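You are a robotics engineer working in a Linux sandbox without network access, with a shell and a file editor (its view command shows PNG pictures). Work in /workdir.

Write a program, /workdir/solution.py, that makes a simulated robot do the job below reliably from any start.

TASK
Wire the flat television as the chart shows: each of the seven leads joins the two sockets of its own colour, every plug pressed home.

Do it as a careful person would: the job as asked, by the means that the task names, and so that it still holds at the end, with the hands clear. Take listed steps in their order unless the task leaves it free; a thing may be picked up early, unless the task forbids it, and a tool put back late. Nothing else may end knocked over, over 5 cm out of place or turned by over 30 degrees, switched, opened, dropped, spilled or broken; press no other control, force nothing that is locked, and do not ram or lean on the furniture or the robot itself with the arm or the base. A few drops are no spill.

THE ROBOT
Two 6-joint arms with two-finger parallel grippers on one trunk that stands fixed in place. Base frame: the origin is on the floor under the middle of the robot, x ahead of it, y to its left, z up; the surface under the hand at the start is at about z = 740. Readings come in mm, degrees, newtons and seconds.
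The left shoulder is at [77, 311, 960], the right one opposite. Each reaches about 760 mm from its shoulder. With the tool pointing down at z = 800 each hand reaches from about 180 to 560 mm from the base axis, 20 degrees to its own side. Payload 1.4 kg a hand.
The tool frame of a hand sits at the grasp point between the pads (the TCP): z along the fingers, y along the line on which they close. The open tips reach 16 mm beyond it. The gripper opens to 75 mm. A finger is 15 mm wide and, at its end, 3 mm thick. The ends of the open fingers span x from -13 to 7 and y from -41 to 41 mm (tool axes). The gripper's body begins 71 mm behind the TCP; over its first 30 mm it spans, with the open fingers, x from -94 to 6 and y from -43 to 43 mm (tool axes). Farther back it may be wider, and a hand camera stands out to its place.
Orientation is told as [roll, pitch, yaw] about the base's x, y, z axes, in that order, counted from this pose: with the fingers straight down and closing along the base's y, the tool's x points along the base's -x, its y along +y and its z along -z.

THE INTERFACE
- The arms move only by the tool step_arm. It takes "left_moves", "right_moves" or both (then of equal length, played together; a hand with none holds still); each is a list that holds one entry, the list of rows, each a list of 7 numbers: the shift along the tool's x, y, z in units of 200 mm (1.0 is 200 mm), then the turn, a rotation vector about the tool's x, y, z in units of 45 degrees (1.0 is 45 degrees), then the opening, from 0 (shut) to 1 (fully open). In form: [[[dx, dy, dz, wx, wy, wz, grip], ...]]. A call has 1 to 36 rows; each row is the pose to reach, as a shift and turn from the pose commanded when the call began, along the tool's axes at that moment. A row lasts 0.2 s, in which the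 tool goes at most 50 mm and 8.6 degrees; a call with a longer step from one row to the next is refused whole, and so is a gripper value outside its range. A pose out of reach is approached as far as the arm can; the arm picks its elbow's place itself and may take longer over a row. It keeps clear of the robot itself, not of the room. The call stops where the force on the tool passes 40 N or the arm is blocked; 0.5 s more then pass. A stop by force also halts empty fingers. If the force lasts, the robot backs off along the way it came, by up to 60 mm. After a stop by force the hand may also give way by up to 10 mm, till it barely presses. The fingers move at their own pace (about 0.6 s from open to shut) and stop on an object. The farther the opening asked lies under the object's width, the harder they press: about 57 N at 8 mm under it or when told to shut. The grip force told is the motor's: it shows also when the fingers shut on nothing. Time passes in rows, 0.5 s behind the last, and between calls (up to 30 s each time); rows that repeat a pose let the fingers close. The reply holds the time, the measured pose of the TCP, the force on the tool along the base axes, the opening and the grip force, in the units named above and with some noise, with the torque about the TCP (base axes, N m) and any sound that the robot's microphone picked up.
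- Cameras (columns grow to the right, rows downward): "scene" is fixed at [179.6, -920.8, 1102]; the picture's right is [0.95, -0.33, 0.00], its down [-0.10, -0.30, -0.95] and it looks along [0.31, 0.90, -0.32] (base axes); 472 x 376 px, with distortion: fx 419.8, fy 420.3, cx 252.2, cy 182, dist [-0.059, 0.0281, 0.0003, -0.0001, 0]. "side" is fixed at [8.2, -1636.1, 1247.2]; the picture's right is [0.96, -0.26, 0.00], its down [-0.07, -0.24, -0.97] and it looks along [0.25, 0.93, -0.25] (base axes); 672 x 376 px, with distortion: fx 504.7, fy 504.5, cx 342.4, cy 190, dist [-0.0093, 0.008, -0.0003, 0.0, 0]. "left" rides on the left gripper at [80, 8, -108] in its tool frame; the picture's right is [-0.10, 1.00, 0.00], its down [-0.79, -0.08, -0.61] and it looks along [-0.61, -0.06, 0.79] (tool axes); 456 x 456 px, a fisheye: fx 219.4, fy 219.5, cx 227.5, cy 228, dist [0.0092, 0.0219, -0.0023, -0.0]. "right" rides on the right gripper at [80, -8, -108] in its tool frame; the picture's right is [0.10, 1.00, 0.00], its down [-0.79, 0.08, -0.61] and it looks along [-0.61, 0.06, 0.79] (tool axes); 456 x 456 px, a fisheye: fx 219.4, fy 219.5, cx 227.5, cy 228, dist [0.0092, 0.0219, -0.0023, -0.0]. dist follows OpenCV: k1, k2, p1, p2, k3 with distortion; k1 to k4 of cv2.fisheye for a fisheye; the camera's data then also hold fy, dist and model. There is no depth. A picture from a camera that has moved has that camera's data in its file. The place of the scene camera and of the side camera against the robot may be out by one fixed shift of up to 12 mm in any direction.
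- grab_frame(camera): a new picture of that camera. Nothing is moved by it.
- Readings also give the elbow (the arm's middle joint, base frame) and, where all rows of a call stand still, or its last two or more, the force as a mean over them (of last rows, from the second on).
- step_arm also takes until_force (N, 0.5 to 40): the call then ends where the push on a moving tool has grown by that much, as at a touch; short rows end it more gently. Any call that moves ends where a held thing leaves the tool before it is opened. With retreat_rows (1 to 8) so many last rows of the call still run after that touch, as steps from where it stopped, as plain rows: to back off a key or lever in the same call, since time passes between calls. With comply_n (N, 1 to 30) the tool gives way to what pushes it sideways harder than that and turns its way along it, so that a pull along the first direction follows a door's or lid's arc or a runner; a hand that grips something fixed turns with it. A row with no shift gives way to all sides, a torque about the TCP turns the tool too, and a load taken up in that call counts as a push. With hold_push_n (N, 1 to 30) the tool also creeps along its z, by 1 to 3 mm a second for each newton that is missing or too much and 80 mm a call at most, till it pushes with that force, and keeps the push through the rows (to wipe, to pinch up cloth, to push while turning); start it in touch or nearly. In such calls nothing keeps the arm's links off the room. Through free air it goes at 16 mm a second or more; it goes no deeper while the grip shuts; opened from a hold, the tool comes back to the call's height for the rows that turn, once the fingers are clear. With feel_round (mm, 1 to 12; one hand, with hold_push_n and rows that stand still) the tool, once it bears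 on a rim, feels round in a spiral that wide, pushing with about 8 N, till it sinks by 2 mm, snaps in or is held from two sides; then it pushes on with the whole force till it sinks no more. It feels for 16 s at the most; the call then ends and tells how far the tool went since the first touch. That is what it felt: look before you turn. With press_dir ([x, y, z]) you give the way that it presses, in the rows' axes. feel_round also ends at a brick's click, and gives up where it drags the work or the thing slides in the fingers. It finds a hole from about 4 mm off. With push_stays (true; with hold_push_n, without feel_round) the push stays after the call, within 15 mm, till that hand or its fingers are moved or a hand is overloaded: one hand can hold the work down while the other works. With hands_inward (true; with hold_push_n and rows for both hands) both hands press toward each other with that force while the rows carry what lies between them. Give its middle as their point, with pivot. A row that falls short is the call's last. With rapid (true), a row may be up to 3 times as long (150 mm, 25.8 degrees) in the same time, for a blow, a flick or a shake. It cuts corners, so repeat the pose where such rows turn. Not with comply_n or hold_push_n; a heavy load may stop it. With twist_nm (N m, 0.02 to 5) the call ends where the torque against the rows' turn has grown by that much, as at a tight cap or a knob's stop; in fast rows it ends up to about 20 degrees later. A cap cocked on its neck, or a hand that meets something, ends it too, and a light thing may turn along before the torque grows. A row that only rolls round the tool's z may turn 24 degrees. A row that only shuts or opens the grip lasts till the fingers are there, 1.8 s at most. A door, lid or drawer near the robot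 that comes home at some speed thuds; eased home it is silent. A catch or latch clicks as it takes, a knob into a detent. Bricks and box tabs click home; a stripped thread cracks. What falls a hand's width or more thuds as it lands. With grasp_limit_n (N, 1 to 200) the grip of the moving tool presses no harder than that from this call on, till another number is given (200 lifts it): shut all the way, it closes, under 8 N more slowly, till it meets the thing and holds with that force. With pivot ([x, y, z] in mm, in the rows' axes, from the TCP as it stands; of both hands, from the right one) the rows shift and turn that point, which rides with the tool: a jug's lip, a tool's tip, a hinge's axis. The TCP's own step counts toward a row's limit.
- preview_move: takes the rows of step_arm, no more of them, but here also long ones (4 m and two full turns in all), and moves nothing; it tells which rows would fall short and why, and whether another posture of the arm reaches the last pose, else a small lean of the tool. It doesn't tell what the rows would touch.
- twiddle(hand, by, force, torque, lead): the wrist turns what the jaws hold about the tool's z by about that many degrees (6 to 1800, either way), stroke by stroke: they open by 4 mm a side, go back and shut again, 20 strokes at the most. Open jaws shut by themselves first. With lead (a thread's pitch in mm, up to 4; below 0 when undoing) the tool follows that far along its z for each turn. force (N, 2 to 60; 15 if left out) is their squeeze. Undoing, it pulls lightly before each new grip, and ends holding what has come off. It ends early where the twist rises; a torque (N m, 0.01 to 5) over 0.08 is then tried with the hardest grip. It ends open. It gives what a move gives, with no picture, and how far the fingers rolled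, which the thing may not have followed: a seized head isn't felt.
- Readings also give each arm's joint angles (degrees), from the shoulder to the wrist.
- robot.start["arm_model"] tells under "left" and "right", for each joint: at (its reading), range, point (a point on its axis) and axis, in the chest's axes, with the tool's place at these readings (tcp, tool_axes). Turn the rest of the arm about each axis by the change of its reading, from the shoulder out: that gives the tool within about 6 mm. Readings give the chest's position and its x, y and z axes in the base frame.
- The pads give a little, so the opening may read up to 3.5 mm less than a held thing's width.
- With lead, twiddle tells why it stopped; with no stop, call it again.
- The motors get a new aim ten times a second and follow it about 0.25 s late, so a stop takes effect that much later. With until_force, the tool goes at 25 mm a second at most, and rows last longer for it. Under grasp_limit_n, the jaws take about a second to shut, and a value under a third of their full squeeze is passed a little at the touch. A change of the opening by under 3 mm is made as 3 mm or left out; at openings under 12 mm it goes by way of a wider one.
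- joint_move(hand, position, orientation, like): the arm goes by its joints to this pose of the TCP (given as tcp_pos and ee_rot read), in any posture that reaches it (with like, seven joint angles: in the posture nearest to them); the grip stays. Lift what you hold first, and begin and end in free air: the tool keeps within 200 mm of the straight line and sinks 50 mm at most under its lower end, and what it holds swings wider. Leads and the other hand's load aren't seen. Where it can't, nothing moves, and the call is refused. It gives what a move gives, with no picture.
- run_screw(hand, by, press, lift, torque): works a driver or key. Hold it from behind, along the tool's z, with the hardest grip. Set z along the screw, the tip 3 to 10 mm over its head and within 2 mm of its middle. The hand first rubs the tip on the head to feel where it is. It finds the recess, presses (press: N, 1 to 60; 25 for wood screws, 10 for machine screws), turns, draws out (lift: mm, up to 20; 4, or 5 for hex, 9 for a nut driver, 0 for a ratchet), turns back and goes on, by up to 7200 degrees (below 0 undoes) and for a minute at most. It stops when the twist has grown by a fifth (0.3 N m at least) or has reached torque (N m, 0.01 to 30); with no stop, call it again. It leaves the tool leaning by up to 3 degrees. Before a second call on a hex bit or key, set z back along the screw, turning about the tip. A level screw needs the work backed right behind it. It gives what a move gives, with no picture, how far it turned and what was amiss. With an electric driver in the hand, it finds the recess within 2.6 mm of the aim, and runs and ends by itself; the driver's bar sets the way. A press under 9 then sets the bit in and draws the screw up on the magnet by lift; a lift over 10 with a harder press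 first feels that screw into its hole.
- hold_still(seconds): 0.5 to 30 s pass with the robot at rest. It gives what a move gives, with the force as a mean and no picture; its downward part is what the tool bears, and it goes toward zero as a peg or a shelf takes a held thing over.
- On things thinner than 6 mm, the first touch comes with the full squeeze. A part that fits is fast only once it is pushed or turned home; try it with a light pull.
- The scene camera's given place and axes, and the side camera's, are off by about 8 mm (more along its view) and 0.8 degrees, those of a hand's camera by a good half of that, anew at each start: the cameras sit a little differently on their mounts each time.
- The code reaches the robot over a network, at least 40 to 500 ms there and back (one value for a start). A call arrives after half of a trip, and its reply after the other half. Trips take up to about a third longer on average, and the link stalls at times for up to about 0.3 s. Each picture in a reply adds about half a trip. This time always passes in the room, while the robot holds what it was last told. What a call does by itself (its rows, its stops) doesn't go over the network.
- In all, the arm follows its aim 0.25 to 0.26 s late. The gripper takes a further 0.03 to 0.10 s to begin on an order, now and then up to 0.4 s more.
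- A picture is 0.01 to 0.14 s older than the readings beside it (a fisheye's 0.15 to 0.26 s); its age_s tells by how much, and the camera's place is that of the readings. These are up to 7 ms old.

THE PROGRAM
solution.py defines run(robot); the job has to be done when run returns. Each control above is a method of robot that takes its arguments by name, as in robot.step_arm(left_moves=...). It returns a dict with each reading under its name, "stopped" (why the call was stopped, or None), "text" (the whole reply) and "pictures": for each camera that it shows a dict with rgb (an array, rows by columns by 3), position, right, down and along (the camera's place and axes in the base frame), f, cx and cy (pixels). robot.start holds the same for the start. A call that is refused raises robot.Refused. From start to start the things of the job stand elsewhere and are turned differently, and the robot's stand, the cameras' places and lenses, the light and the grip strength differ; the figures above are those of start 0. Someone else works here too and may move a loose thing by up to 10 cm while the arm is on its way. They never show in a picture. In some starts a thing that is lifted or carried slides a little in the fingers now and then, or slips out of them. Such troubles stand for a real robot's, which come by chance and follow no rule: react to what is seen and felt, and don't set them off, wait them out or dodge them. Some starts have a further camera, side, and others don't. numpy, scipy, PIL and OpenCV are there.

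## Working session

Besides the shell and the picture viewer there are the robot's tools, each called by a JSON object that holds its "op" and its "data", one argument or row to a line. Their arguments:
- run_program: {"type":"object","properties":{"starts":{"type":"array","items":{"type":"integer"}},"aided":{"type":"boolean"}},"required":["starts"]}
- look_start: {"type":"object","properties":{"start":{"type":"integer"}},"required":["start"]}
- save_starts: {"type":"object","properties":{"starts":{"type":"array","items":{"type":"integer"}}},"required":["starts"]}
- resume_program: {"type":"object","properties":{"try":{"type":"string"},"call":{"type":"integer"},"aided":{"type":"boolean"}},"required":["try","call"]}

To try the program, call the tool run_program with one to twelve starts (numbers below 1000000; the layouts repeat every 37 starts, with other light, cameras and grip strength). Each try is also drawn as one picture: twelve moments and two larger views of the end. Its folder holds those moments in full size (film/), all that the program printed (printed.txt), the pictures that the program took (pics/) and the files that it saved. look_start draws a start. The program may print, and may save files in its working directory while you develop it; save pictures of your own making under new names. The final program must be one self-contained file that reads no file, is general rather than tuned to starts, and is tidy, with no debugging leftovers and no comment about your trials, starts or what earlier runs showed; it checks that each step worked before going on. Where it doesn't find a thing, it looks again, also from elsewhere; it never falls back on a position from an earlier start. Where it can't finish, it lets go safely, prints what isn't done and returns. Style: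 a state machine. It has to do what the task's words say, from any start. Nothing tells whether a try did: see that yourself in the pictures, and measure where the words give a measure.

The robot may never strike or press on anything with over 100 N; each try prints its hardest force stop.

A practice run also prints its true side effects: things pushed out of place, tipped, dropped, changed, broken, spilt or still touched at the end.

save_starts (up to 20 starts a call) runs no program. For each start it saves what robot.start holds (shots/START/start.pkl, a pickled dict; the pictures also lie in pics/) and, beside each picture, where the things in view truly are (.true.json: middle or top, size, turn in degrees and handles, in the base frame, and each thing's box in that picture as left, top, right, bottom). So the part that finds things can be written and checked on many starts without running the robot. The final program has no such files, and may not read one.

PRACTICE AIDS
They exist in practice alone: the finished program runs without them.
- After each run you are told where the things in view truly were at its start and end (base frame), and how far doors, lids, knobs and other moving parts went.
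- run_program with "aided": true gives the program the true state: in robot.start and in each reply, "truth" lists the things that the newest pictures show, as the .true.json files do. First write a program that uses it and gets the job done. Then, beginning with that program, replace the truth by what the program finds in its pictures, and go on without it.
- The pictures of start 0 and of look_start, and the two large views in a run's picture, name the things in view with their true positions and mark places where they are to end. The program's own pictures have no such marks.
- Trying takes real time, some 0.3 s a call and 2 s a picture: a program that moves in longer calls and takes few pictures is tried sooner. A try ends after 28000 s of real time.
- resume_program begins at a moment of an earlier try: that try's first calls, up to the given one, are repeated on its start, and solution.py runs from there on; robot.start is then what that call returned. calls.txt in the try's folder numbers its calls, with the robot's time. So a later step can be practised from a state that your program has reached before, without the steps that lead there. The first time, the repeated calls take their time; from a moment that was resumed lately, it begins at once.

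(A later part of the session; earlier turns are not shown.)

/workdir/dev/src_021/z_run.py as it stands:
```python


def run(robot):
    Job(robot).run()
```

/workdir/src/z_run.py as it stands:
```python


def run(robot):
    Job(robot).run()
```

```bash
cd /workdir; ls; wc -l src/*.py dev/*.py; cat build.sh lg.sh
```

```text
__pycache__
build.sh
dev
lg.sh
pics
runs
shots
solution.py
src
start0
up.py
v
   135 src/a_base.py
   510 src/b_see.py
   245 src/c_plan.py
   141 src/d_move.py
   171 src/e_cell.py
   390 src/f_job.py
     4 src/z_run.py
     8 dev/b0.py
    40 dev/ba.py
    23 dev/ba2.py
    30 dev/ba3.py
    36 dev/base0.py
    50 dev/base1.py
    52 dev/base2.py
    56 dev/base3.py
    35 dev/cam0.py
     6 dev/ed.py
    93 dev/head.py
    87 dev/hook.py
    37 dev/k.py
    33 dev/kf.py
    21 dev/kf2.py
    14 dev/kin.py
    29 dev/kin0.py
  1592 dev/lib.py
    22 dev/lv.py
    33 dev/pm.py
    81 dev/pp.py
     8 dev/t.py
    20 dev/tp.py
    36 dev/u.py
    30 dev/x1.py
     5 dev/x2.py
    44 dev/x3.py
  4117 total
#!/bin/bash
cd /workdir; cat src/[a-w]_*.py > dev/lib.py
if [ -z "$1" ]; then cat dev/lib.py src/z_run.py > solution.py; else cat dev/lib.py dev/hook.py $1 > solution.py; fi
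python -m py_compile solution.py; python -m pyflakes solution.py 2>/dev/null | head
#!/bin/bash
# lg.sh run_start from to
f=runs/${1/_/_start}/log.txt
awk -v a=${2:-33} -v b=${3:-99999} '{n=substr($2,2)+0; if (n>=a && n<=b) {$1=""; print}}' $f | sed -E 's/ +/ /g; s/\[ /[/g; s/ \]/]/g; s/ in tool//' | cut -c1-${W:-170}
```

```bash
cd /workdir; cat src/a_base.py src/b_see.py
```

```text
"""Wire the flat television: seven leads, each between the two sockets of its colour.

One hand (the helper) lifts a lead by its cable.  The other (the inserter) takes the
hanging plug and seats it, then takes the second plug from the helper and seats that.
Lengths are in mm, angles in degrees, forces in N; poses are 4x4 matrices.
"""
from functools import cached_property

import cv2
import numpy as np
from scipy import ndimage
from scipy.optimize import least_squares
from scipy.spatial.transform import Rotation

HANDS = ("left", "right")
OTHER = {"left": "right", "right": "left"}
SIDE = {"left": 1, "right": -1}
X, Y, Z = np.eye(3)
TABLE_Z = 740.0


# ---------------------------------------------------------------- geometry

def norm(v):
    return np.linalg.norm(v, axis=-1)


def unit(v):
    return v / np.maximum(norm(v), 1e-9)[..., None]


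def frame(rot=np.eye(3), at=(0, 0, 0)):
    rot, at = np.asarray(rot, float), np.asarray(at, float)
    pose = np.zeros(np.broadcast_shapes(rot.shape[:-2], at.shape[:-1]) + (4, 4))
    pose[..., :3, :3], pose[..., :3, 3], pose[..., 3, 3] = rot, at, 1
    return pose


def shift(*by):
    return frame(at=by[0] if len(by) == 1 else np.stack(np.broadcast_arrays(*by), -1))


def turn(axis, angle=1.0):
    """A turn about the axis by angle times the axis's length."""
    vec = np.asarray(axis, float) * np.asarray(angle, float)[..., None]
    rot = Rotation.from_rotvec(vec.reshape(-1, 3), degrees=True).as_matrix()
    return frame(rot.reshape(vec.shape[:-1] + (3, 3)))


def inv(pose):
    rot = np.swapaxes(pose[..., :3, :3], -1, -2)
    return frame(rot, -(rot @ pose[..., :3, 3:])[..., 0])


def place(pose):
    return pose[..., :3, 3]


def put(pose, points):
    """Points (n, 3) carried by one pose or by a stack of poses."""
    return np.asarray(points, float) @ np.swapaxes(pose[..., :3, :3], -1, -2) + pose[..., None, :3, 3]


def twist(x):
    """The pose of a six-vector: a shift, then a rotation vector."""
    x = np.asarray(x, float)
    return shift(x[..., :3]) @ turn(x[..., 3:])


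def untwist(pose):
    return np.r_[place(pose), Rotation.from_matrix(pose[:3, :3]).as_rotvec(degrees=True)]


def heading(vector):
    return np.degrees(np.arctan2(vector[..., 1], vector[..., 0]))


DOWN = turn(Y, 180)


def attitude(yaw, pitch, roll=0.0):
    """The tool turned from fingers-down; a positive pitch lowers its camera."""
    return turn(Z, yaw) @ turn(Y, -np.asarray(pitch)) @ DOWN @ turn(Z, roll)


# ---------------------------------------------------------------- the arms

JOINT_LOW = np.array([-148.0, -88, 16, -88, 2, -118])
JOINT_HIGH = np.array([173.0, 118, 175, 88, 178, 118])
UPPER_ARM, FOREARM, ELBOW_OFFSET = 264.0, 252.24, 13.76


def joint_frames(hand, q):
    """Each joint's frame and axis, and the tool's pose, at these joint angles."""
    s = -SIDE[hand]
    q = np.asarray(q, float) - [0, 0, 90, 0, 90, 0]
    links = (((60, -300 * s, 960), s * Z), ((20, 0, 0), Y), ((0, 0, 264), Y),
             ((245, 0, 60), Y), ((74, 0, 0), -s * Z), ((0, 0, 0), s * X))
    pose, joints = np.eye(4), []
    for i, (offset, axis) in enumerate(links):
        pose = pose @ shift(offset) @ turn(axis, q[..., i])
        joints.append((place(pose), pose[..., :3, :3] @ axis))
    return joints, pose @ shift(166.3, 0, -44) @ turn(Y, 90)


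def forward(hand, q):
    return joint_frames(hand, q)[1]


def inverse(hand, pose):
    """Joint angles for tool poses, and their margin to the nearest limit (below 0: out of reach)."""
    s = -SIDE[hand]
    wrist = put(pose, [[-44, 0, -166.3]])[..., 0, :] - [60, -300 * s, 960]
    azimuth = heading(wrist)
    local = turn(Z, -azimuth) @ pose
    swing = np.degrees(np.arcsin(np.clip(local[..., 1, 2], -1, 1)))
    dip = np.arctan2(-local[..., 2, 2], local[..., 0, 2])
    out = norm(wrist[..., :2]) - 20 - 74 * np.cos(dip)
    up = wrist[..., 2] + 74 * np.sin(dip)
    k = (out ** 2 + up ** 2 - UPPER_ARM ** 2 - FOREARM ** 2) / (2 * UPPER_ARM * FOREARM)
    bend = np.arccos(np.clip(k, -1, 1))
    shoulder = np.degrees(np.arctan2(out, up) - np.arctan2(FOREARM * np.sin(bend), UPPER_ARM + FOREARM * np.cos(bend)))
    elbow = np.degrees(bend) + ELBOW_OFFSET
    rest = turn(Z, -swing) @ turn(Y, -np.degrees(dip)) @ local
    roll = np.degrees(np.arctan2(rest[..., 2, 1], rest[..., 1, 1]))
    q = np.stack([s * azimuth, shoulder, elbow, np.degrees(dip) - shoulder - elbow + 90, 90 - s * swing, s * roll], -1)
    margin = np.minimum(q - JOINT_LOW, JOINT_HIGH - q).min(-1)
    return q, margin - 100 * np.maximum(np.abs(k) - 1, 0)


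def jacobian(hand, q, point):
    """Speed of a point on the tool (m) and the tool's turn, for each radian of each joint."""
    return np.array([np.r_[np.cross(axis, point - at) / 1000, axis] for at, axis in joint_frames(hand, q)[0]]).T


# ---------------------------------------------------------------- pictures

HUES = {"red": 2, "orange": 23, "brown": 23, "yellow": 47, "green": 135, "blue": 221}
HUE_WIDTH = {"red": 7, "orange": 7, "brown": 8, "yellow": 8, "green": 24, "blue": 14}
CUES = (*HUES, "white", "dark", "none")
TABLE_TINT = np.array([0.93, 1.0, 0.975])

# The outline of a finger as its camera sees it: x, distance from the pad's face, z.
FINGER = np.array([(-40.6, 1.85, -23.7), (-20.6, 0.4, -1.7), (-6.6, 0.2, 14.3), (5.9, -0.1, 14.3), (5.9, 2.7, 14.3),
                   (5.9, 5.2, 1.3), (5.9, 6.5, -7.7), (5.9, 11.3, -21.7), (5.9, 17.9, -36.7), (6, 27, -58)])
RANDOM = np.random.default_rng(0)


def sample(image, uv, channel=None):
    """Bilinear values of an image (rows, columns, channels) at pixel places."""
    u = np.clip(uv[..., 0], 0, image.shape[1] - 1.001)
    v = np.clip(uv[..., 1], 0, image.shape[0] - 1.001)
    i, j = v.astype(int), u.astype(int)
    a, b = v - i, u - j
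    if channel is None:
        a, b, channel = a[..., None], b[..., None], slice(None)
    return ((image[i, j, channel] * (1 - b) + image[i, j + 1, channel] * b) * (1 - a)
            + (image[i + 1, j, channel] * (1 - b) + image[i + 1, j + 1, channel] * b) * a)


def ramp(x, low, high):
    return np.clip((x - low) / (high - low), 0, 1)


def colour_cues(rgb):
    """For each cue, how well each pixel of a white-balanced image has that colour (0 to 1)."""
    hue, saturation, value = cv2.split(cv2.cvtColor(rgb.astype(np.float32), cv2.COLOR_RGB2HSV))
    strength = saturation * value / (value + 0.08)
    maps = []
    for name, centre in HUES.items():
        off = ((hue - centre + 180) % 360 - 180) / (HUE_WIDTH[name] + 1.0 / (strength + 0.05))
        maps.append(np.exp(-0.5 * off ** 2) * ramp(strength, *((0.12, 0.32) if name == "brown" else (0.14, 0.45))))
    maps += [ramp(strength, 0.3, 0.12) * ramp(value, 0.3, 1.5), ramp(value, 0.8, 0.2), np.zeros_like(value)]
    return np.dstack(maps)


class View:
    """A hand camera's picture, with the tool's pose and the camera's place on the tool."""

    def __init__(self, picture, tool, mount, gap, balance):
        self.rgb = cv2.GaussianBlur(picture["rgb"].astype(np.float32) / balance.astype(np.float32), (0, 0), 0.6)
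        self.focal = np.array([picture["f"], picture["fy"]])
        self.centre = np.array([picture["cx"], picture["cy"]])
        self.lens = np.r_[np.asarray(picture["dist"])[::-1], 1]
        self.tool, self.gap, self.pose = tool, gap, tool @ mount
        self.eye = place(self.pose)

    def project(self, points):
        local = (points - self.eye) @ self.pose[:3, :3]
        radius = norm(local[..., :2])
        angle = np.minimum(np.arctan2(radius, local[..., 2]), 1.6)
        scale = angle * np.polyval(self.lens, angle ** 2) / np.maximum(radius, 1e-9)
        return local[..., :2] * scale[..., None] * self.focal + self.centre

    def ray(self, uv):
        flat = (np.asarray(uv, float) - self.centre) / self.focal
        angle = norm(flat)
        for _ in range(6):
            angle = norm(flat) / np.polyval(self.lens, angle ** 2)
        local = np.concatenate([unit(flat) * np.sin(angle)[..., None], np.cos(angle)[..., None]], -1)
        return local @ self.pose[:3, :3].T

    @cached_property
    def cues(self):
        return colour_cues(self.rgb)

    @cached_property
    def free(self):
        """The pixels that the hand itself does not cover."""
        mask = np.zeros(self.rgb.shape[:2], np.uint8)
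        cv2.circle(mask, tuple(int(c) for c in self.centre), min(mask.shape) // 2 - 5, 1, -1)
        body = [(7, y, -56) for y in range(-64, 65, 8)] + [(7, 64, -150), (7, -64, -150)]
        for outline in (*(finger_outline(self.gap, side, root=True) for side in (1, -1)), np.array(body, float)):
            cv2.fillPoly(mask, [np.round(self.project(put(self.tool, outline)) * 16).astype(np.int32)], 0, shift=4)
        return mask.astype(np.float32)[..., None]

    def sees(self, uv):
        return sample(self.free, uv, 0) > 0.5

    def find_edges(self, uv, normal, cue, reach):
        """Along each normal, the offset to the likeliest edge and the trust in it."""
        steps = np.arange(-reach - 1, reach + 1.01, 0.5)
        line = uv[:, None] + steps[:, None] * normal[:, None]
        along = normal[:, None, ::-1] * [0.7, -0.7]
        profile = (sample(self.rgb, line + along) + sample(self.rgb, line - along)) / 2
        slope = norm(profile[:, 2:] - profile[:, :-2])
        left, mid, right = slope[:, :-2], slope[:, 1:-1], slope[:, 2:]
        offset = steps[2:-2] + 0.25 * np.clip((right - left) / np.maximum(2 * mid - left - right, 1e-6), -1, 1)
        contrast = mid / (norm(profile[:, 2:-2]) + 0.4)
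        trust = ((mid >= left) & (mid > right)) * contrast ** 2 / (contrast ** 2 + 0.04 ** 2)
        inner, outer = (sample(self.cues, line[:, 2:-2] + d * normal[:, None], cue[:, None]) for d in (-1.6, 1.6))
        trust *= np.where(cue[:, None] == CUES.index("none"), 0.5, np.clip(0.25 + 1.5 * (inner - outer), 0.02, 1))
        best = np.argmax(trust * np.sqrt(contrast) * np.exp(-(offset / reach) ** 2), 1)
        rows = np.arange(len(uv))
        return offset[rows, best], trust[rows, best]

    def fit(self, outline, pose, prior, spread, reaches=(5, 3, 2, 2, 1.5)):
        """Move a model till its edges lie on the picture's; returns its pose and the share of edges found.

        outline(view, pose) gives edge points, tangents and outward directions in the model's frame, and
        their cues.  spread tells how far the pose may lie from the prior, along and about the model's axes.
        """
        stiffness = 1 / np.square(spread)
        found = 0.0
        for reach in reaches:
            points, tangent, outward, cue = outline(self, pose)
            if len(points) < 8:
                return pose, 0.0
            uv = self.project(put(pose, points))
            grad = np.stack([self.project(put(pose, points + 0.1 * axis)) - uv for axis in np.eye(3)], -1) / 0.1
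            normal = unit((grad @ tangent[..., None])[..., 0])[:, ::-1] * [1, -1]
            normal *= np.sign(np.einsum("ni,nij,nj->n", normal, grad, outward) + 1e-9)[:, None]
            push = np.einsum("ni,nij->nj", normal, grad)
            slope = np.hstack([push, np.radians(np.cross(points, push))])
            offset, trust = self.find_edges(uv, normal, cue, reach)
            away, step = untwist(inv(prior) @ pose), np.zeros(6)
            for _ in range(4):
                weight = 1.5 * trust / (1 + ((offset - slope @ step) / (0.3 * reach)) ** 2) ** 2
                step = np.linalg.solve(slope.T * weight @ slope + np.diag(stiffness),
                                       slope.T * weight @ offset - stiffness * away)
            pose = pose @ twist(step)
            found = float(np.mean((np.abs(offset - slope @ step) < 0.8) & (trust > 0.12)))
        return pose, found

    def rate(self, probes, poses, edge_weight=1.0):
        """How well a model fits at each pose: its colour inside, none outside, and contrast at its edges."""
        inner, outer, cue, filling, filling_cue = probes
        uv = self.project(put(poses, np.vstack([inner, outer, filling])))
        limit = np.array(self.rgb.shape[1::-1]) - 1
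        u, v = np.moveaxis(np.clip(uv + 0.5, 0, limit).astype(int), -1, 0)
        free = self.free[v, u, 0]
        colour = self.cues[v, u, np.r_[cue, cue, filling_cue]] * free
        n = len(inner)
        both = free[:, :n] * free[:, n:2 * n] if len(filling) else 1
        score = ((colour[:, :n] - colour[:, n:2 * n]) * both).mean(1)
        if len(filling):
            score += 0.5 * colour[:, 2 * n:].mean(1)
        if edge_weight:
            a, b = self.rgb[v[:, :n], u[:, :n]], self.rgb[v[:, n:2 * n], u[:, n:2 * n]]
            contrast = norm(a - b) / (norm(a + b) / 2 + 0.4)
            score += edge_weight * (both * contrast / (contrast + 0.1)).mean(1)
        return score

    def search(self, probes, prior, spread, about=None, count=2500, edge_weight=1.0):
        """The best-rated pose round the prior; spread is along and about the axes of the frame 'about'."""
        about = prior if about is None else about
        x = RANDOM.normal(size=(count, 6))
        for width in (0.35, 0.22, 0.14, 0.08, 0.04, 0.0):
            x = np.clip(x, -3.2, 3.2)
            poses = about @ twist(x * spread) @ inv(about) @ prior
            score = self.rate(probes, poses, edge_weight) - 0.004 * np.square(x).sum(1)
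            order = np.argsort(-score)
            elite = x[order[:max(4, int(120 * width))]]
            x = np.vstack([elite, elite[RANDOM.integers(len(elite), size=count // 3)]
                           + RANDOM.normal(size=(count // 3, 6)) * width * RANDOM.uniform(0.3, 1.2, (count // 3, 1))])
        return poses[order[0]], float(score[order[0]])


def finger_outline(gap, side, root=False):
    corners = np.vstack([FINGER, [(-60, 3, -58)]]) if root else FINGER[:-1]
    return (corners + [0, gap / 2, 0]) * [1, side, 1]


def along_line(corners, step):
    """Evenly spread points of a polyline, and its direction at each."""
    points, tangents = [], []
    for a, b in zip(corners[:-1], corners[1:]):
        count = max(1, round(norm(b - a) / step))
        points += [a + (b - a) * (i + 0.5) / count for i in range(count)]
        tangents += [unit(b - a)] * count
    return np.array(points), np.array(tangents)


def calibrate_mount(view, nominal):
    """The camera's true place on the tool, from where its own open fingers show."""
    parts = []
    for side in (1, -1):
        corners = put(inv(nominal), finger_outline(view.gap, side))
        for stretch, step in ((corners[:3], 2.5), (corners[2:6], 1.0), (corners[5:], 2.0)):
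            points, tangent = along_line(stretch, step)
            parts.append((points, tangent, side * unit(np.cross(tangent, points))))
    points, tangent, outward = (np.vstack(part) for part in zip(*parts))
    cue = np.full(len(points), CUES.index("dark"))
    spread = np.array([3, 3, 5, 0.4, 0.4, 0.4])
    pose, _ = view.search((points - 1.5 * outward, points + 1.5 * outward, cue, points[:0], cue[:0]), view.pose, spread)
    pose, found = view.fit(lambda *_: (points, tangent, outward, cue), pose, view.pose, 2 * spread, (4, 3, 2, 2, 1.5))
< truncated lines 327-388 >
... + self.middle[owner])[coloured] / 2
        return points - depth * outward, points + depth * outward, cue, filling[::2], cue[coloured][::2]


# ---------------------------------------------------------------- the television and its plugs

# The television's frame lies in the plane of the sockets' tops; each slot is long along its y.
SOCKETS = {"yellow": ((-89.3, -177.6), (29.0, -154.6)), "green": ((-89.1, -21.4), (-31.1, -124.5)),
           "white": ((-89.0, 45.9), (-31.0, -47.4)), "blue": ((54.2, -94.6), (113.6, -4.5)),
           "red": ((24.2, -44.5), (24.4, 75.9)), "orange": ((69.7, 156.2), (115.7, 60.7)),
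           "brown": ((-12.6, 151.2), (-88.8, 179.3))}
SOCKET_TOP = 779.5
BOARDS = [((13, -100, -13), (127, 152, 0), "green"), ((29, 115, -13), (135, 123, 0), "yellow"),
          ((116, -64, -13), (32, 148, 0), "green"), ((-88.5, -160, -13), (29, 70, 0), "green")]
HOUSINGS = [((*xy, -5.8), (18.7, 18.8, 11.6), colour) for colour, pair in SOCKETS.items() for xy in pair]
SLOTS = [((*xy, 0), (6.6, 12.6, 0), "dark") for pair in SOCKETS.values() for xy in pair]
TV_COARSE, TV_FINE = Boxes(BOARDS, 8), Boxes(HOUSINGS, 4)
TV_WHOLE = Boxes(BOARDS + HOUSINGS, 6)
TV_SHARP = Boxes(HOUSINGS + SLOTS, 3)


def tv_guess(x, y, yaw):
    return shift(x, y, SOCKET_TOP) @ turn(Z, yaw)


def find_tv(view, guess, slack):
    """The television's pose from a view high above it, and the share of its edges found."""
    spread = np.array([slack, slack, 6, 2, 2, 3 + slack / 8])
    pose, _ = view.search(TV_COARSE.probes(view, guess, 12), guess, spread, edge_weight=0)
    return track_tv(view, pose, 6, 2.0)


def track_tv(view, prior, slack, tilt):
    """The television's pose near a prior that may be off by a shift and by a turn about the camera."""
    spread = np.array([slack] * 3 + [tilt] * 3)
    pose, _ = view.search(TV_WHOLE.probes(view, prior, 4, 220, masked=True), prior, spread, view.pose, 1500, 0.3)
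    pose, _ = view.search(TV_FINE.probes(view, pose, 2, 220, masked=True), pose, spread / 3, view.pose, 900, 0.5)
    return view.fit(TV_SHARP.outline, pose, pose, [10, 10, 10, 3, 3, 3], (3, 3, 2, 2, 1.5))


# A plug's frame lies in the middle of its body: z points to the tongue, x across its 13 mm, y across its 16 mm.
PLUG_TIP, PLUG_BACK, SEAT_HEIGHT = 17.0, 10.0, 10.0
PLUG_BOXES = (((0, 0, 13.5), (6.1, 12.1, 7.1)), ((0, 0, 0), (12.9, 16, 20)))
PLUG_RODS = ((2.85, -10, -14.4), (1.6, -14.4, -24))
PLUGS = {colour: Boxes([(*PLUG_BOXES[0], "none"), (*PLUG_BOXES[1], colour)], 1.8) for colour in SOCKETS}
OPPONENT = unit(np.array([(1, 1, 1), (1, -1, 0), (1, 1, -2.0)]))


def plug_faces(eye):
    """The corners of the eight faces that a plug turns to an eye: tongue, body, then boot and cable."""
    faces, square, across = [], np.array([(1, 1), (1, -1), (-1, -1), (-1, 1)]), unit(np.cross(Z, eye))
    for middle, size in PLUG_BOXES:
        for axis, side in enumerate(np.where(eye > middle, 1, -1)):
            faces.append(middle + np.roll(np.c_[np.full(4, side), square * [1, side]], axis, 1) * size / 2)
    for radius, near, far in PLUG_RODS:
        faces.append(np.outer([near, far, far, near], Z) + np.outer(square[:, 0] * radius, across))
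    return np.vstack(faces)


class PlugPatch:
    """The part of a picture round a plug, to be matched by a drawing of that plug."""

    def __init__(self, view, colour, pose):
        uv = view.project(put(pose, [(x, y, z) for x in (-9, 9) for y in (-9, 9) for z in (-21, 18)]))
        limit = np.array(view.rgb.shape[1::-1])
        self.corner = np.clip(uv.min(0) - 9, 0, limit - 20).astype(int)
        end = np.clip(uv.max(0) + 9, self.corner + 20, np.minimum(limit, self.corner + 120)).astype(int)
        box = np.s_[self.corner[1]:end[1], self.corner[0]:end[0]]
        self.view, self.shape = view, view.rgb[box].shape[:2]
        self.image = view.rgb[box].reshape(-1, 3) @ OPPONENT.T
        self.free = cv2.erode(view.free[box], np.ones((3, 3))).ravel()
        self.cue = view.cues[box][..., CUES.index(colour)].ravel()
        self.pixels = np.indices(self.shape)[::-1].reshape(2, -1).astype(np.float32)
        middle, front = view.project(put(pose, [0 * Z, PLUG_BACK * Z])) - self.corner
        along = np.clip((self.pixels.T - middle) @ unit(front - middle) / (norm(front - middle) + 3), -1.2, 1.2)
        self.shading = np.c_[along, along ** 2 - 0.3]

    def blur(self, flat, width=1.05):
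        image = np.ascontiguousarray(flat.reshape(*self.shape, -1), np.float32)
        return cv2.GaussianBlur(image, (0, 0), width).reshape(len(flat), -1)

    def draw(self, poses):
        """For each pose and face, the share of each pixel that the face covers."""
        eye = put(inv(poses[0]), [self.view.eye])[0]
        corners = self.view.project(put(poses, plug_faces(eye))).reshape(-1, 8, 4, 2) - self.corner
        normal = (unit(np.roll(corners, -1, -2) - corners)[..., ::-1] * [-1, 1]).astype(np.float32)
        inside = np.clip(normal @ self.pixels - (normal * corners).sum(-1, keepdims=True).astype(np.float32), -0.5, 0.5)
        cover, rest = np.maximum(inside[:, :, :2] + inside[:, :, 2:], 0).prod(2), 1
        for part in np.argsort([10 - eye[2], 0, eye[2] + 10]):
            cover[:, 3 * part:3 * part + 3] *= rest
            rest = rest - cover[:, 3 * part:3 * part + 3].sum(1, keepdims=True)
        return cover

    def improve(self, pose, prior, spread):
        """One step towards the pose whose drawing matches best; returns it and the mismatch before the step."""
        nudge = np.array([0.2, 0.2, 0.2, 1, 1, 1])
        covers = self.draw(pose @ twist(np.vstack([np.zeros(6), np.diag(nudge)])))
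        faces = self.blur(covers[0].T)
        through = 1 - faces.sum(1, keepdims=True)

        # What lies behind the plug is guessed from the pixels round it, and trusted as far as these are alike.
        sums = ramp(through, 0.96, 1) * np.c_[self.image, self.image ** 2, np.ones(len(faces))]
        sums = self.blur(sums, 2) + 0.01 * self.blur(sums, 6) + 1e-4 * sums.mean(0) + 1e-9
        behind, squares = np.split(sums[:, :6] / sums[:, 6:], 2, 1)
        base = np.average(self.image, 0, faces[:, 3:6].sum(1) ** 4 * self.free * (0.05 + self.cue) + 1e-6)
        noise = np.square((0.03 + 0.05 * norm(base)) * np.array([1, 0.6, 0.6]))
        variance = noise + 3 * through ** 2 * np.maximum(squares - behind ** 2, 0)

        # Each face has one shade of the body's colour, or of grey; the light may fade along the plug.
        wanted, weight = self.image - through * behind, self.free[:, None] / variance
        shades = tints = np.array([base[0] * X] * 3 + [base] * 5) + 1e-3 * X
        ridge, light = np.array([0.5, 10, 10]) / noise, np.ones((len(faces), 1))
        for _ in range(3):
            lit = faces * light
            weighted = lit.T * weight.T[:, None]
            normal = weighted @ lit + ridge[:, None, None] * np.eye(8)
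            usual = np.c_[tints[:, 0], tints[:, 1:] * np.maximum(shades[:, :1] / tints[:, :1], 0.1)]
            shades = np.linalg.solve(normal, weighted @ wanted.T[..., None] + (ridge * usual).T[..., None])[..., 0].T
            plain = faces @ shades
            trust = weight * plain * (1 - through) ** 8
            fade = np.linalg.solve(self.shading.T * (trust * plain).sum(1) @ self.shading + 2000 * np.eye(2),
                                   self.shading.T @ (trust * (wanted - plain)).sum(1))
            light = 1 + self.shading @ fade[:, None]
            residual = wanted - light * plain
            misfit = (residual ** 2 / variance).sum(1) / 4
            weight = (self.free / (1 + misfit))[:, None] / variance

        change = (covers[1:] - covers[0]) / nudge[:, None, None].astype(np.float32)
        slope = self.blur((np.c_[shades, np.ones(8)].T.astype(np.float32) @ change).T).reshape(-1, 4, 6)
        slope = np.swapaxes(slope[:, :3] * light[..., None] - slope[:, 3:] * behind[..., None], 0, 1)
        slope = slope - lit @ np.linalg.solve(normal, weighted @ slope)
        pull = np.swapaxes(slope * weight.T[..., None], 1, 2) / 2
        away, stiffness = untwist(inv(prior) @ pose), 1 / np.square(spread)
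        step = np.linalg.solve((pull @ slope).sum(0) + np.diag(stiffness),
                               1.5 * (pull @ residual.T[..., None]).sum(0)[:, 0] - stiffness * away)
        mismatch = (self.free @ (np.log1p(misfit) + np.log(variance / noise).sum(1) / 8)
                    + (ridge * np.square(shades - usual)).sum() / 4 + 2 * np.square(away) @ stiffness)
        return pose @ twist(step), mismatch


def find_plug(view, colour, prior, spread):
    """A plug's pose near a prior (spread: along and about the plug's axes), and the share of its edges found."""
    model, spread, pose = PLUGS[colour], np.array(spread, float), prior
    if spread[:3].max() > 3:
        pose, _ = view.search(model.probes(view, pose, 2.5), pose, spread * [1, 1, 1, 0.5, 0.5, 0], edge_weight=0.4)
    patch, guesses = PlugPatch(view, colour, pose), [pose]
    depths = (-8, 0, 8, 16) if spread[:3].max() > 8 else (-4, 0, 4)
    for roll in np.arange(-90, 90, 18.0):
        for depth in depths if abs(roll) < 2.5 * spread[5] else ():
            start = shift(depth * unit(place(pose) - view.eye)) @ pose @ turn(Z, roll)
            guess, _ = view.fit(model.outline, start, prior @ turn(Z, roll), np.minimum(spread, 12), (4, 3, 2, 1.5))
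            if all(norm(untwist(inv(other) @ guess) / np.repeat([1.5, 5], 3)) > 1 for other in guesses):
                guesses.append(guess)
    for keep, steps in ((4, 1), (2, 3), (1, 3), (1, 4)):
        ranked = []
        for guess in guesses:
            for _ in range(steps):
                guess, mismatch = patch.improve(guess, prior, spread)
            ranked.append((mismatch, guess))
        guesses = [guess for _, guess in sorted(ranked, key=lambda entry: entry[0])[:keep]]
    return guesses[0], view.fit(model.outline, guesses[0], guesses[0], np.full(6, 0.05), (1.5,))[1]


def fit_offsets(sightings, tv):
    """Each arm's joint offsets and the television's pose, from (hand, joints, television in the tool's frame)."""
    def residuals(x):
        errors = [untwist(inv(tv_guess(*x[:3]) @ inv(seen)) @ forward(hand, q + x[3:].reshape(2, 6)[HANDS.index(hand)]))
                  for hand, q, seen in sightings]
        return np.r_[(errors / np.repeat([1.5, 0.4], 3)).ravel(), x[3:] / np.tile([2, 0.8, 0.8, 2.5, 2, 2], 2)]

    x = least_squares(residuals, np.r_[place(tv)[:2], heading(tv[:3, 0]), np.zeros(12)], loss="soft_l1").x
    return dict(zip(HANDS, x[3:].reshape(2, 6))), tv_guess(*x[:3])


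# ---------------------------------------------------------------- leads lying about

LEAD_LENGTH = {"brown": 221, "orange": 242, "blue": 243, "white": 245, "green": 243, "red": 256, "yellow": 256}
TRACE_STEP = 7.0


def level(angle):
    """Level unit vectors with these headings."""
    angle = np.radians(angle)
    return np.stack([np.cos(angle), np.sin(angle), np.zeros_like(angle)], -1)


def colour_at(view, colour, points):
    uv = view.project(points)
    return sample(view.cues, uv, CUES.index(colour)) * view.sees(uv)


def plug_likeness(view, colour, points):
    """How much a plug of this colour seems to lie at each point."""
    ring = level(np.arange(0, 360, 30.0))
    core, edge, around = (points[..., None, :] + radius * ring for radius in (4, 11, 24))
    likeness = np.sort(colour_at(view, colour, core), -1)[..., 2:].mean(-1)
    likeness -= np.sort(colour_at(view, colour, around), -1)[..., 9]
    if colour in ("orange", "brown"):
        chroma = np.ptp(sample(view.rgb, view.project(np.concatenate([core, edge], -2))), axis=-1).max(-1)
        chroma /= np.median(sample(view.rgb, view.project(around))[..., 1], -1) + 0.05
        likeness *= ramp(chroma, *((0.5, 0.7) if colour == "orange" else (0.7, 0.5)))
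    return ramp(likeness, 0, 0.2 if colour == "white" else 0.6)


def trace_cable(view, colour, plug, whole):
    """The likeliest course of a cable that leaves this plug, whole or a stretch, and its score (0 to 1)."""
    angle = np.arange(0, 360, 4.0)
    paths, score = np.tile(plug - 5 * Z, (len(angle), 1, 1)), np.zeros(len(angle))
    steps = round((LEAD_LENGTH[colour] - 5 if whole else 90) / TRACE_STEP)
    for step in range(steps):
        bends = np.array([-16, -7, 0, 7, 16]) if step > 1 else np.zeros(1)
        angle, score = (angle[:, None] + bends).ravel(), (score[:, None] - (bends / 35) ** 2).ravel()
        paths = np.repeat(paths, len(bends), 0)
        head = paths[:, -1] + TRACE_STEP * level(angle)
        paths = np.concatenate([paths, head[:, None]], 1)
        if 1 < step < steps - 2:
            on, *beside = (colour_at(view, colour, head + d * level(angle + 90)) for d in (0, 5, -5, 11, -11))
            ridge = on - (np.sort(beside, 0)[2] if colour == "white" else np.maximum(*beside[:2]))
            score += np.tanh(np.maximum(ridge, 0) / (0.1 if colour == "white" else 0.3))
            order = np.argsort(-score)
            _, first = np.unique(np.round(np.c_[head[:, :2] / 1.2, angle / 8])[order], axis=0, return_index=True)
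            keep = order[np.sort(first)[:250]]
            paths, angle, score = paths[keep], angle[keep], score[keep]
    score = score / (steps - 4)
    if whole:
        ends = paths[:, -1, None] + 5 * Z + level(angle)[:, None] * [[-7], [0], [7]]
        score *= 0.7 + 0.3 * plug_likeness(view, colour, ends).max(1)
    return paths[np.argmax(score)], score.max()


def find_lead(view, colour, allowed, height=TABLE_Z, whole=True):
    """A lying lead's course from a plug on, and its score; allowed(points) tells where to look for that plug."""
    grid = np.stack(np.meshgrid(np.arange(130, 800, 3.0), np.arange(-700, 740, 3.0), height + 9, indexing="ij"), -1)
    grid = grid[:, :, 0]
    smooth = ndimage.uniform_filter(colour_at(view, colour, grid), 3)
    spots = grid[(smooth > ndimage.uniform_filter(smooth, 13) + 0.06) & allowed(grid)]
    likeness = plug_likeness(view, colour, spots)
    best = None, 0.0
    for _ in range(5):
        if likeness.max(initial=0) < 0.3:
            break
        near = norm(spots - spots[np.argmax(likeness)])
        path, score = trace_cable(view, colour, np.average(spots[near < 16], 0, likeness[near < 16] ** 3), whole)
        best = max(best, (path, score * (0.6 + 0.4 * likeness.max())), key=lambda found: found[1])
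        likeness = likeness * (near > 20)
    return best


def clutter(view, colour, points):
    """How much of other leads lies at each point of the table."""
    uv = view.project(points)
    cues = sample(view.cues, uv)
    others = [i for i, name in enumerate(HUES) if HUES[name] != HUES.get(colour)]
    white = cues[..., CUES.index("white")]
    white = ramp(white - np.median(white), 0.1, 0.25) * (colour != "white")
    return np.maximum(cues[..., others].max(-1) * (cues[..., CUES.index(colour)] < 0.5 + (colour == "white")), white) * view.sees(uv)
```

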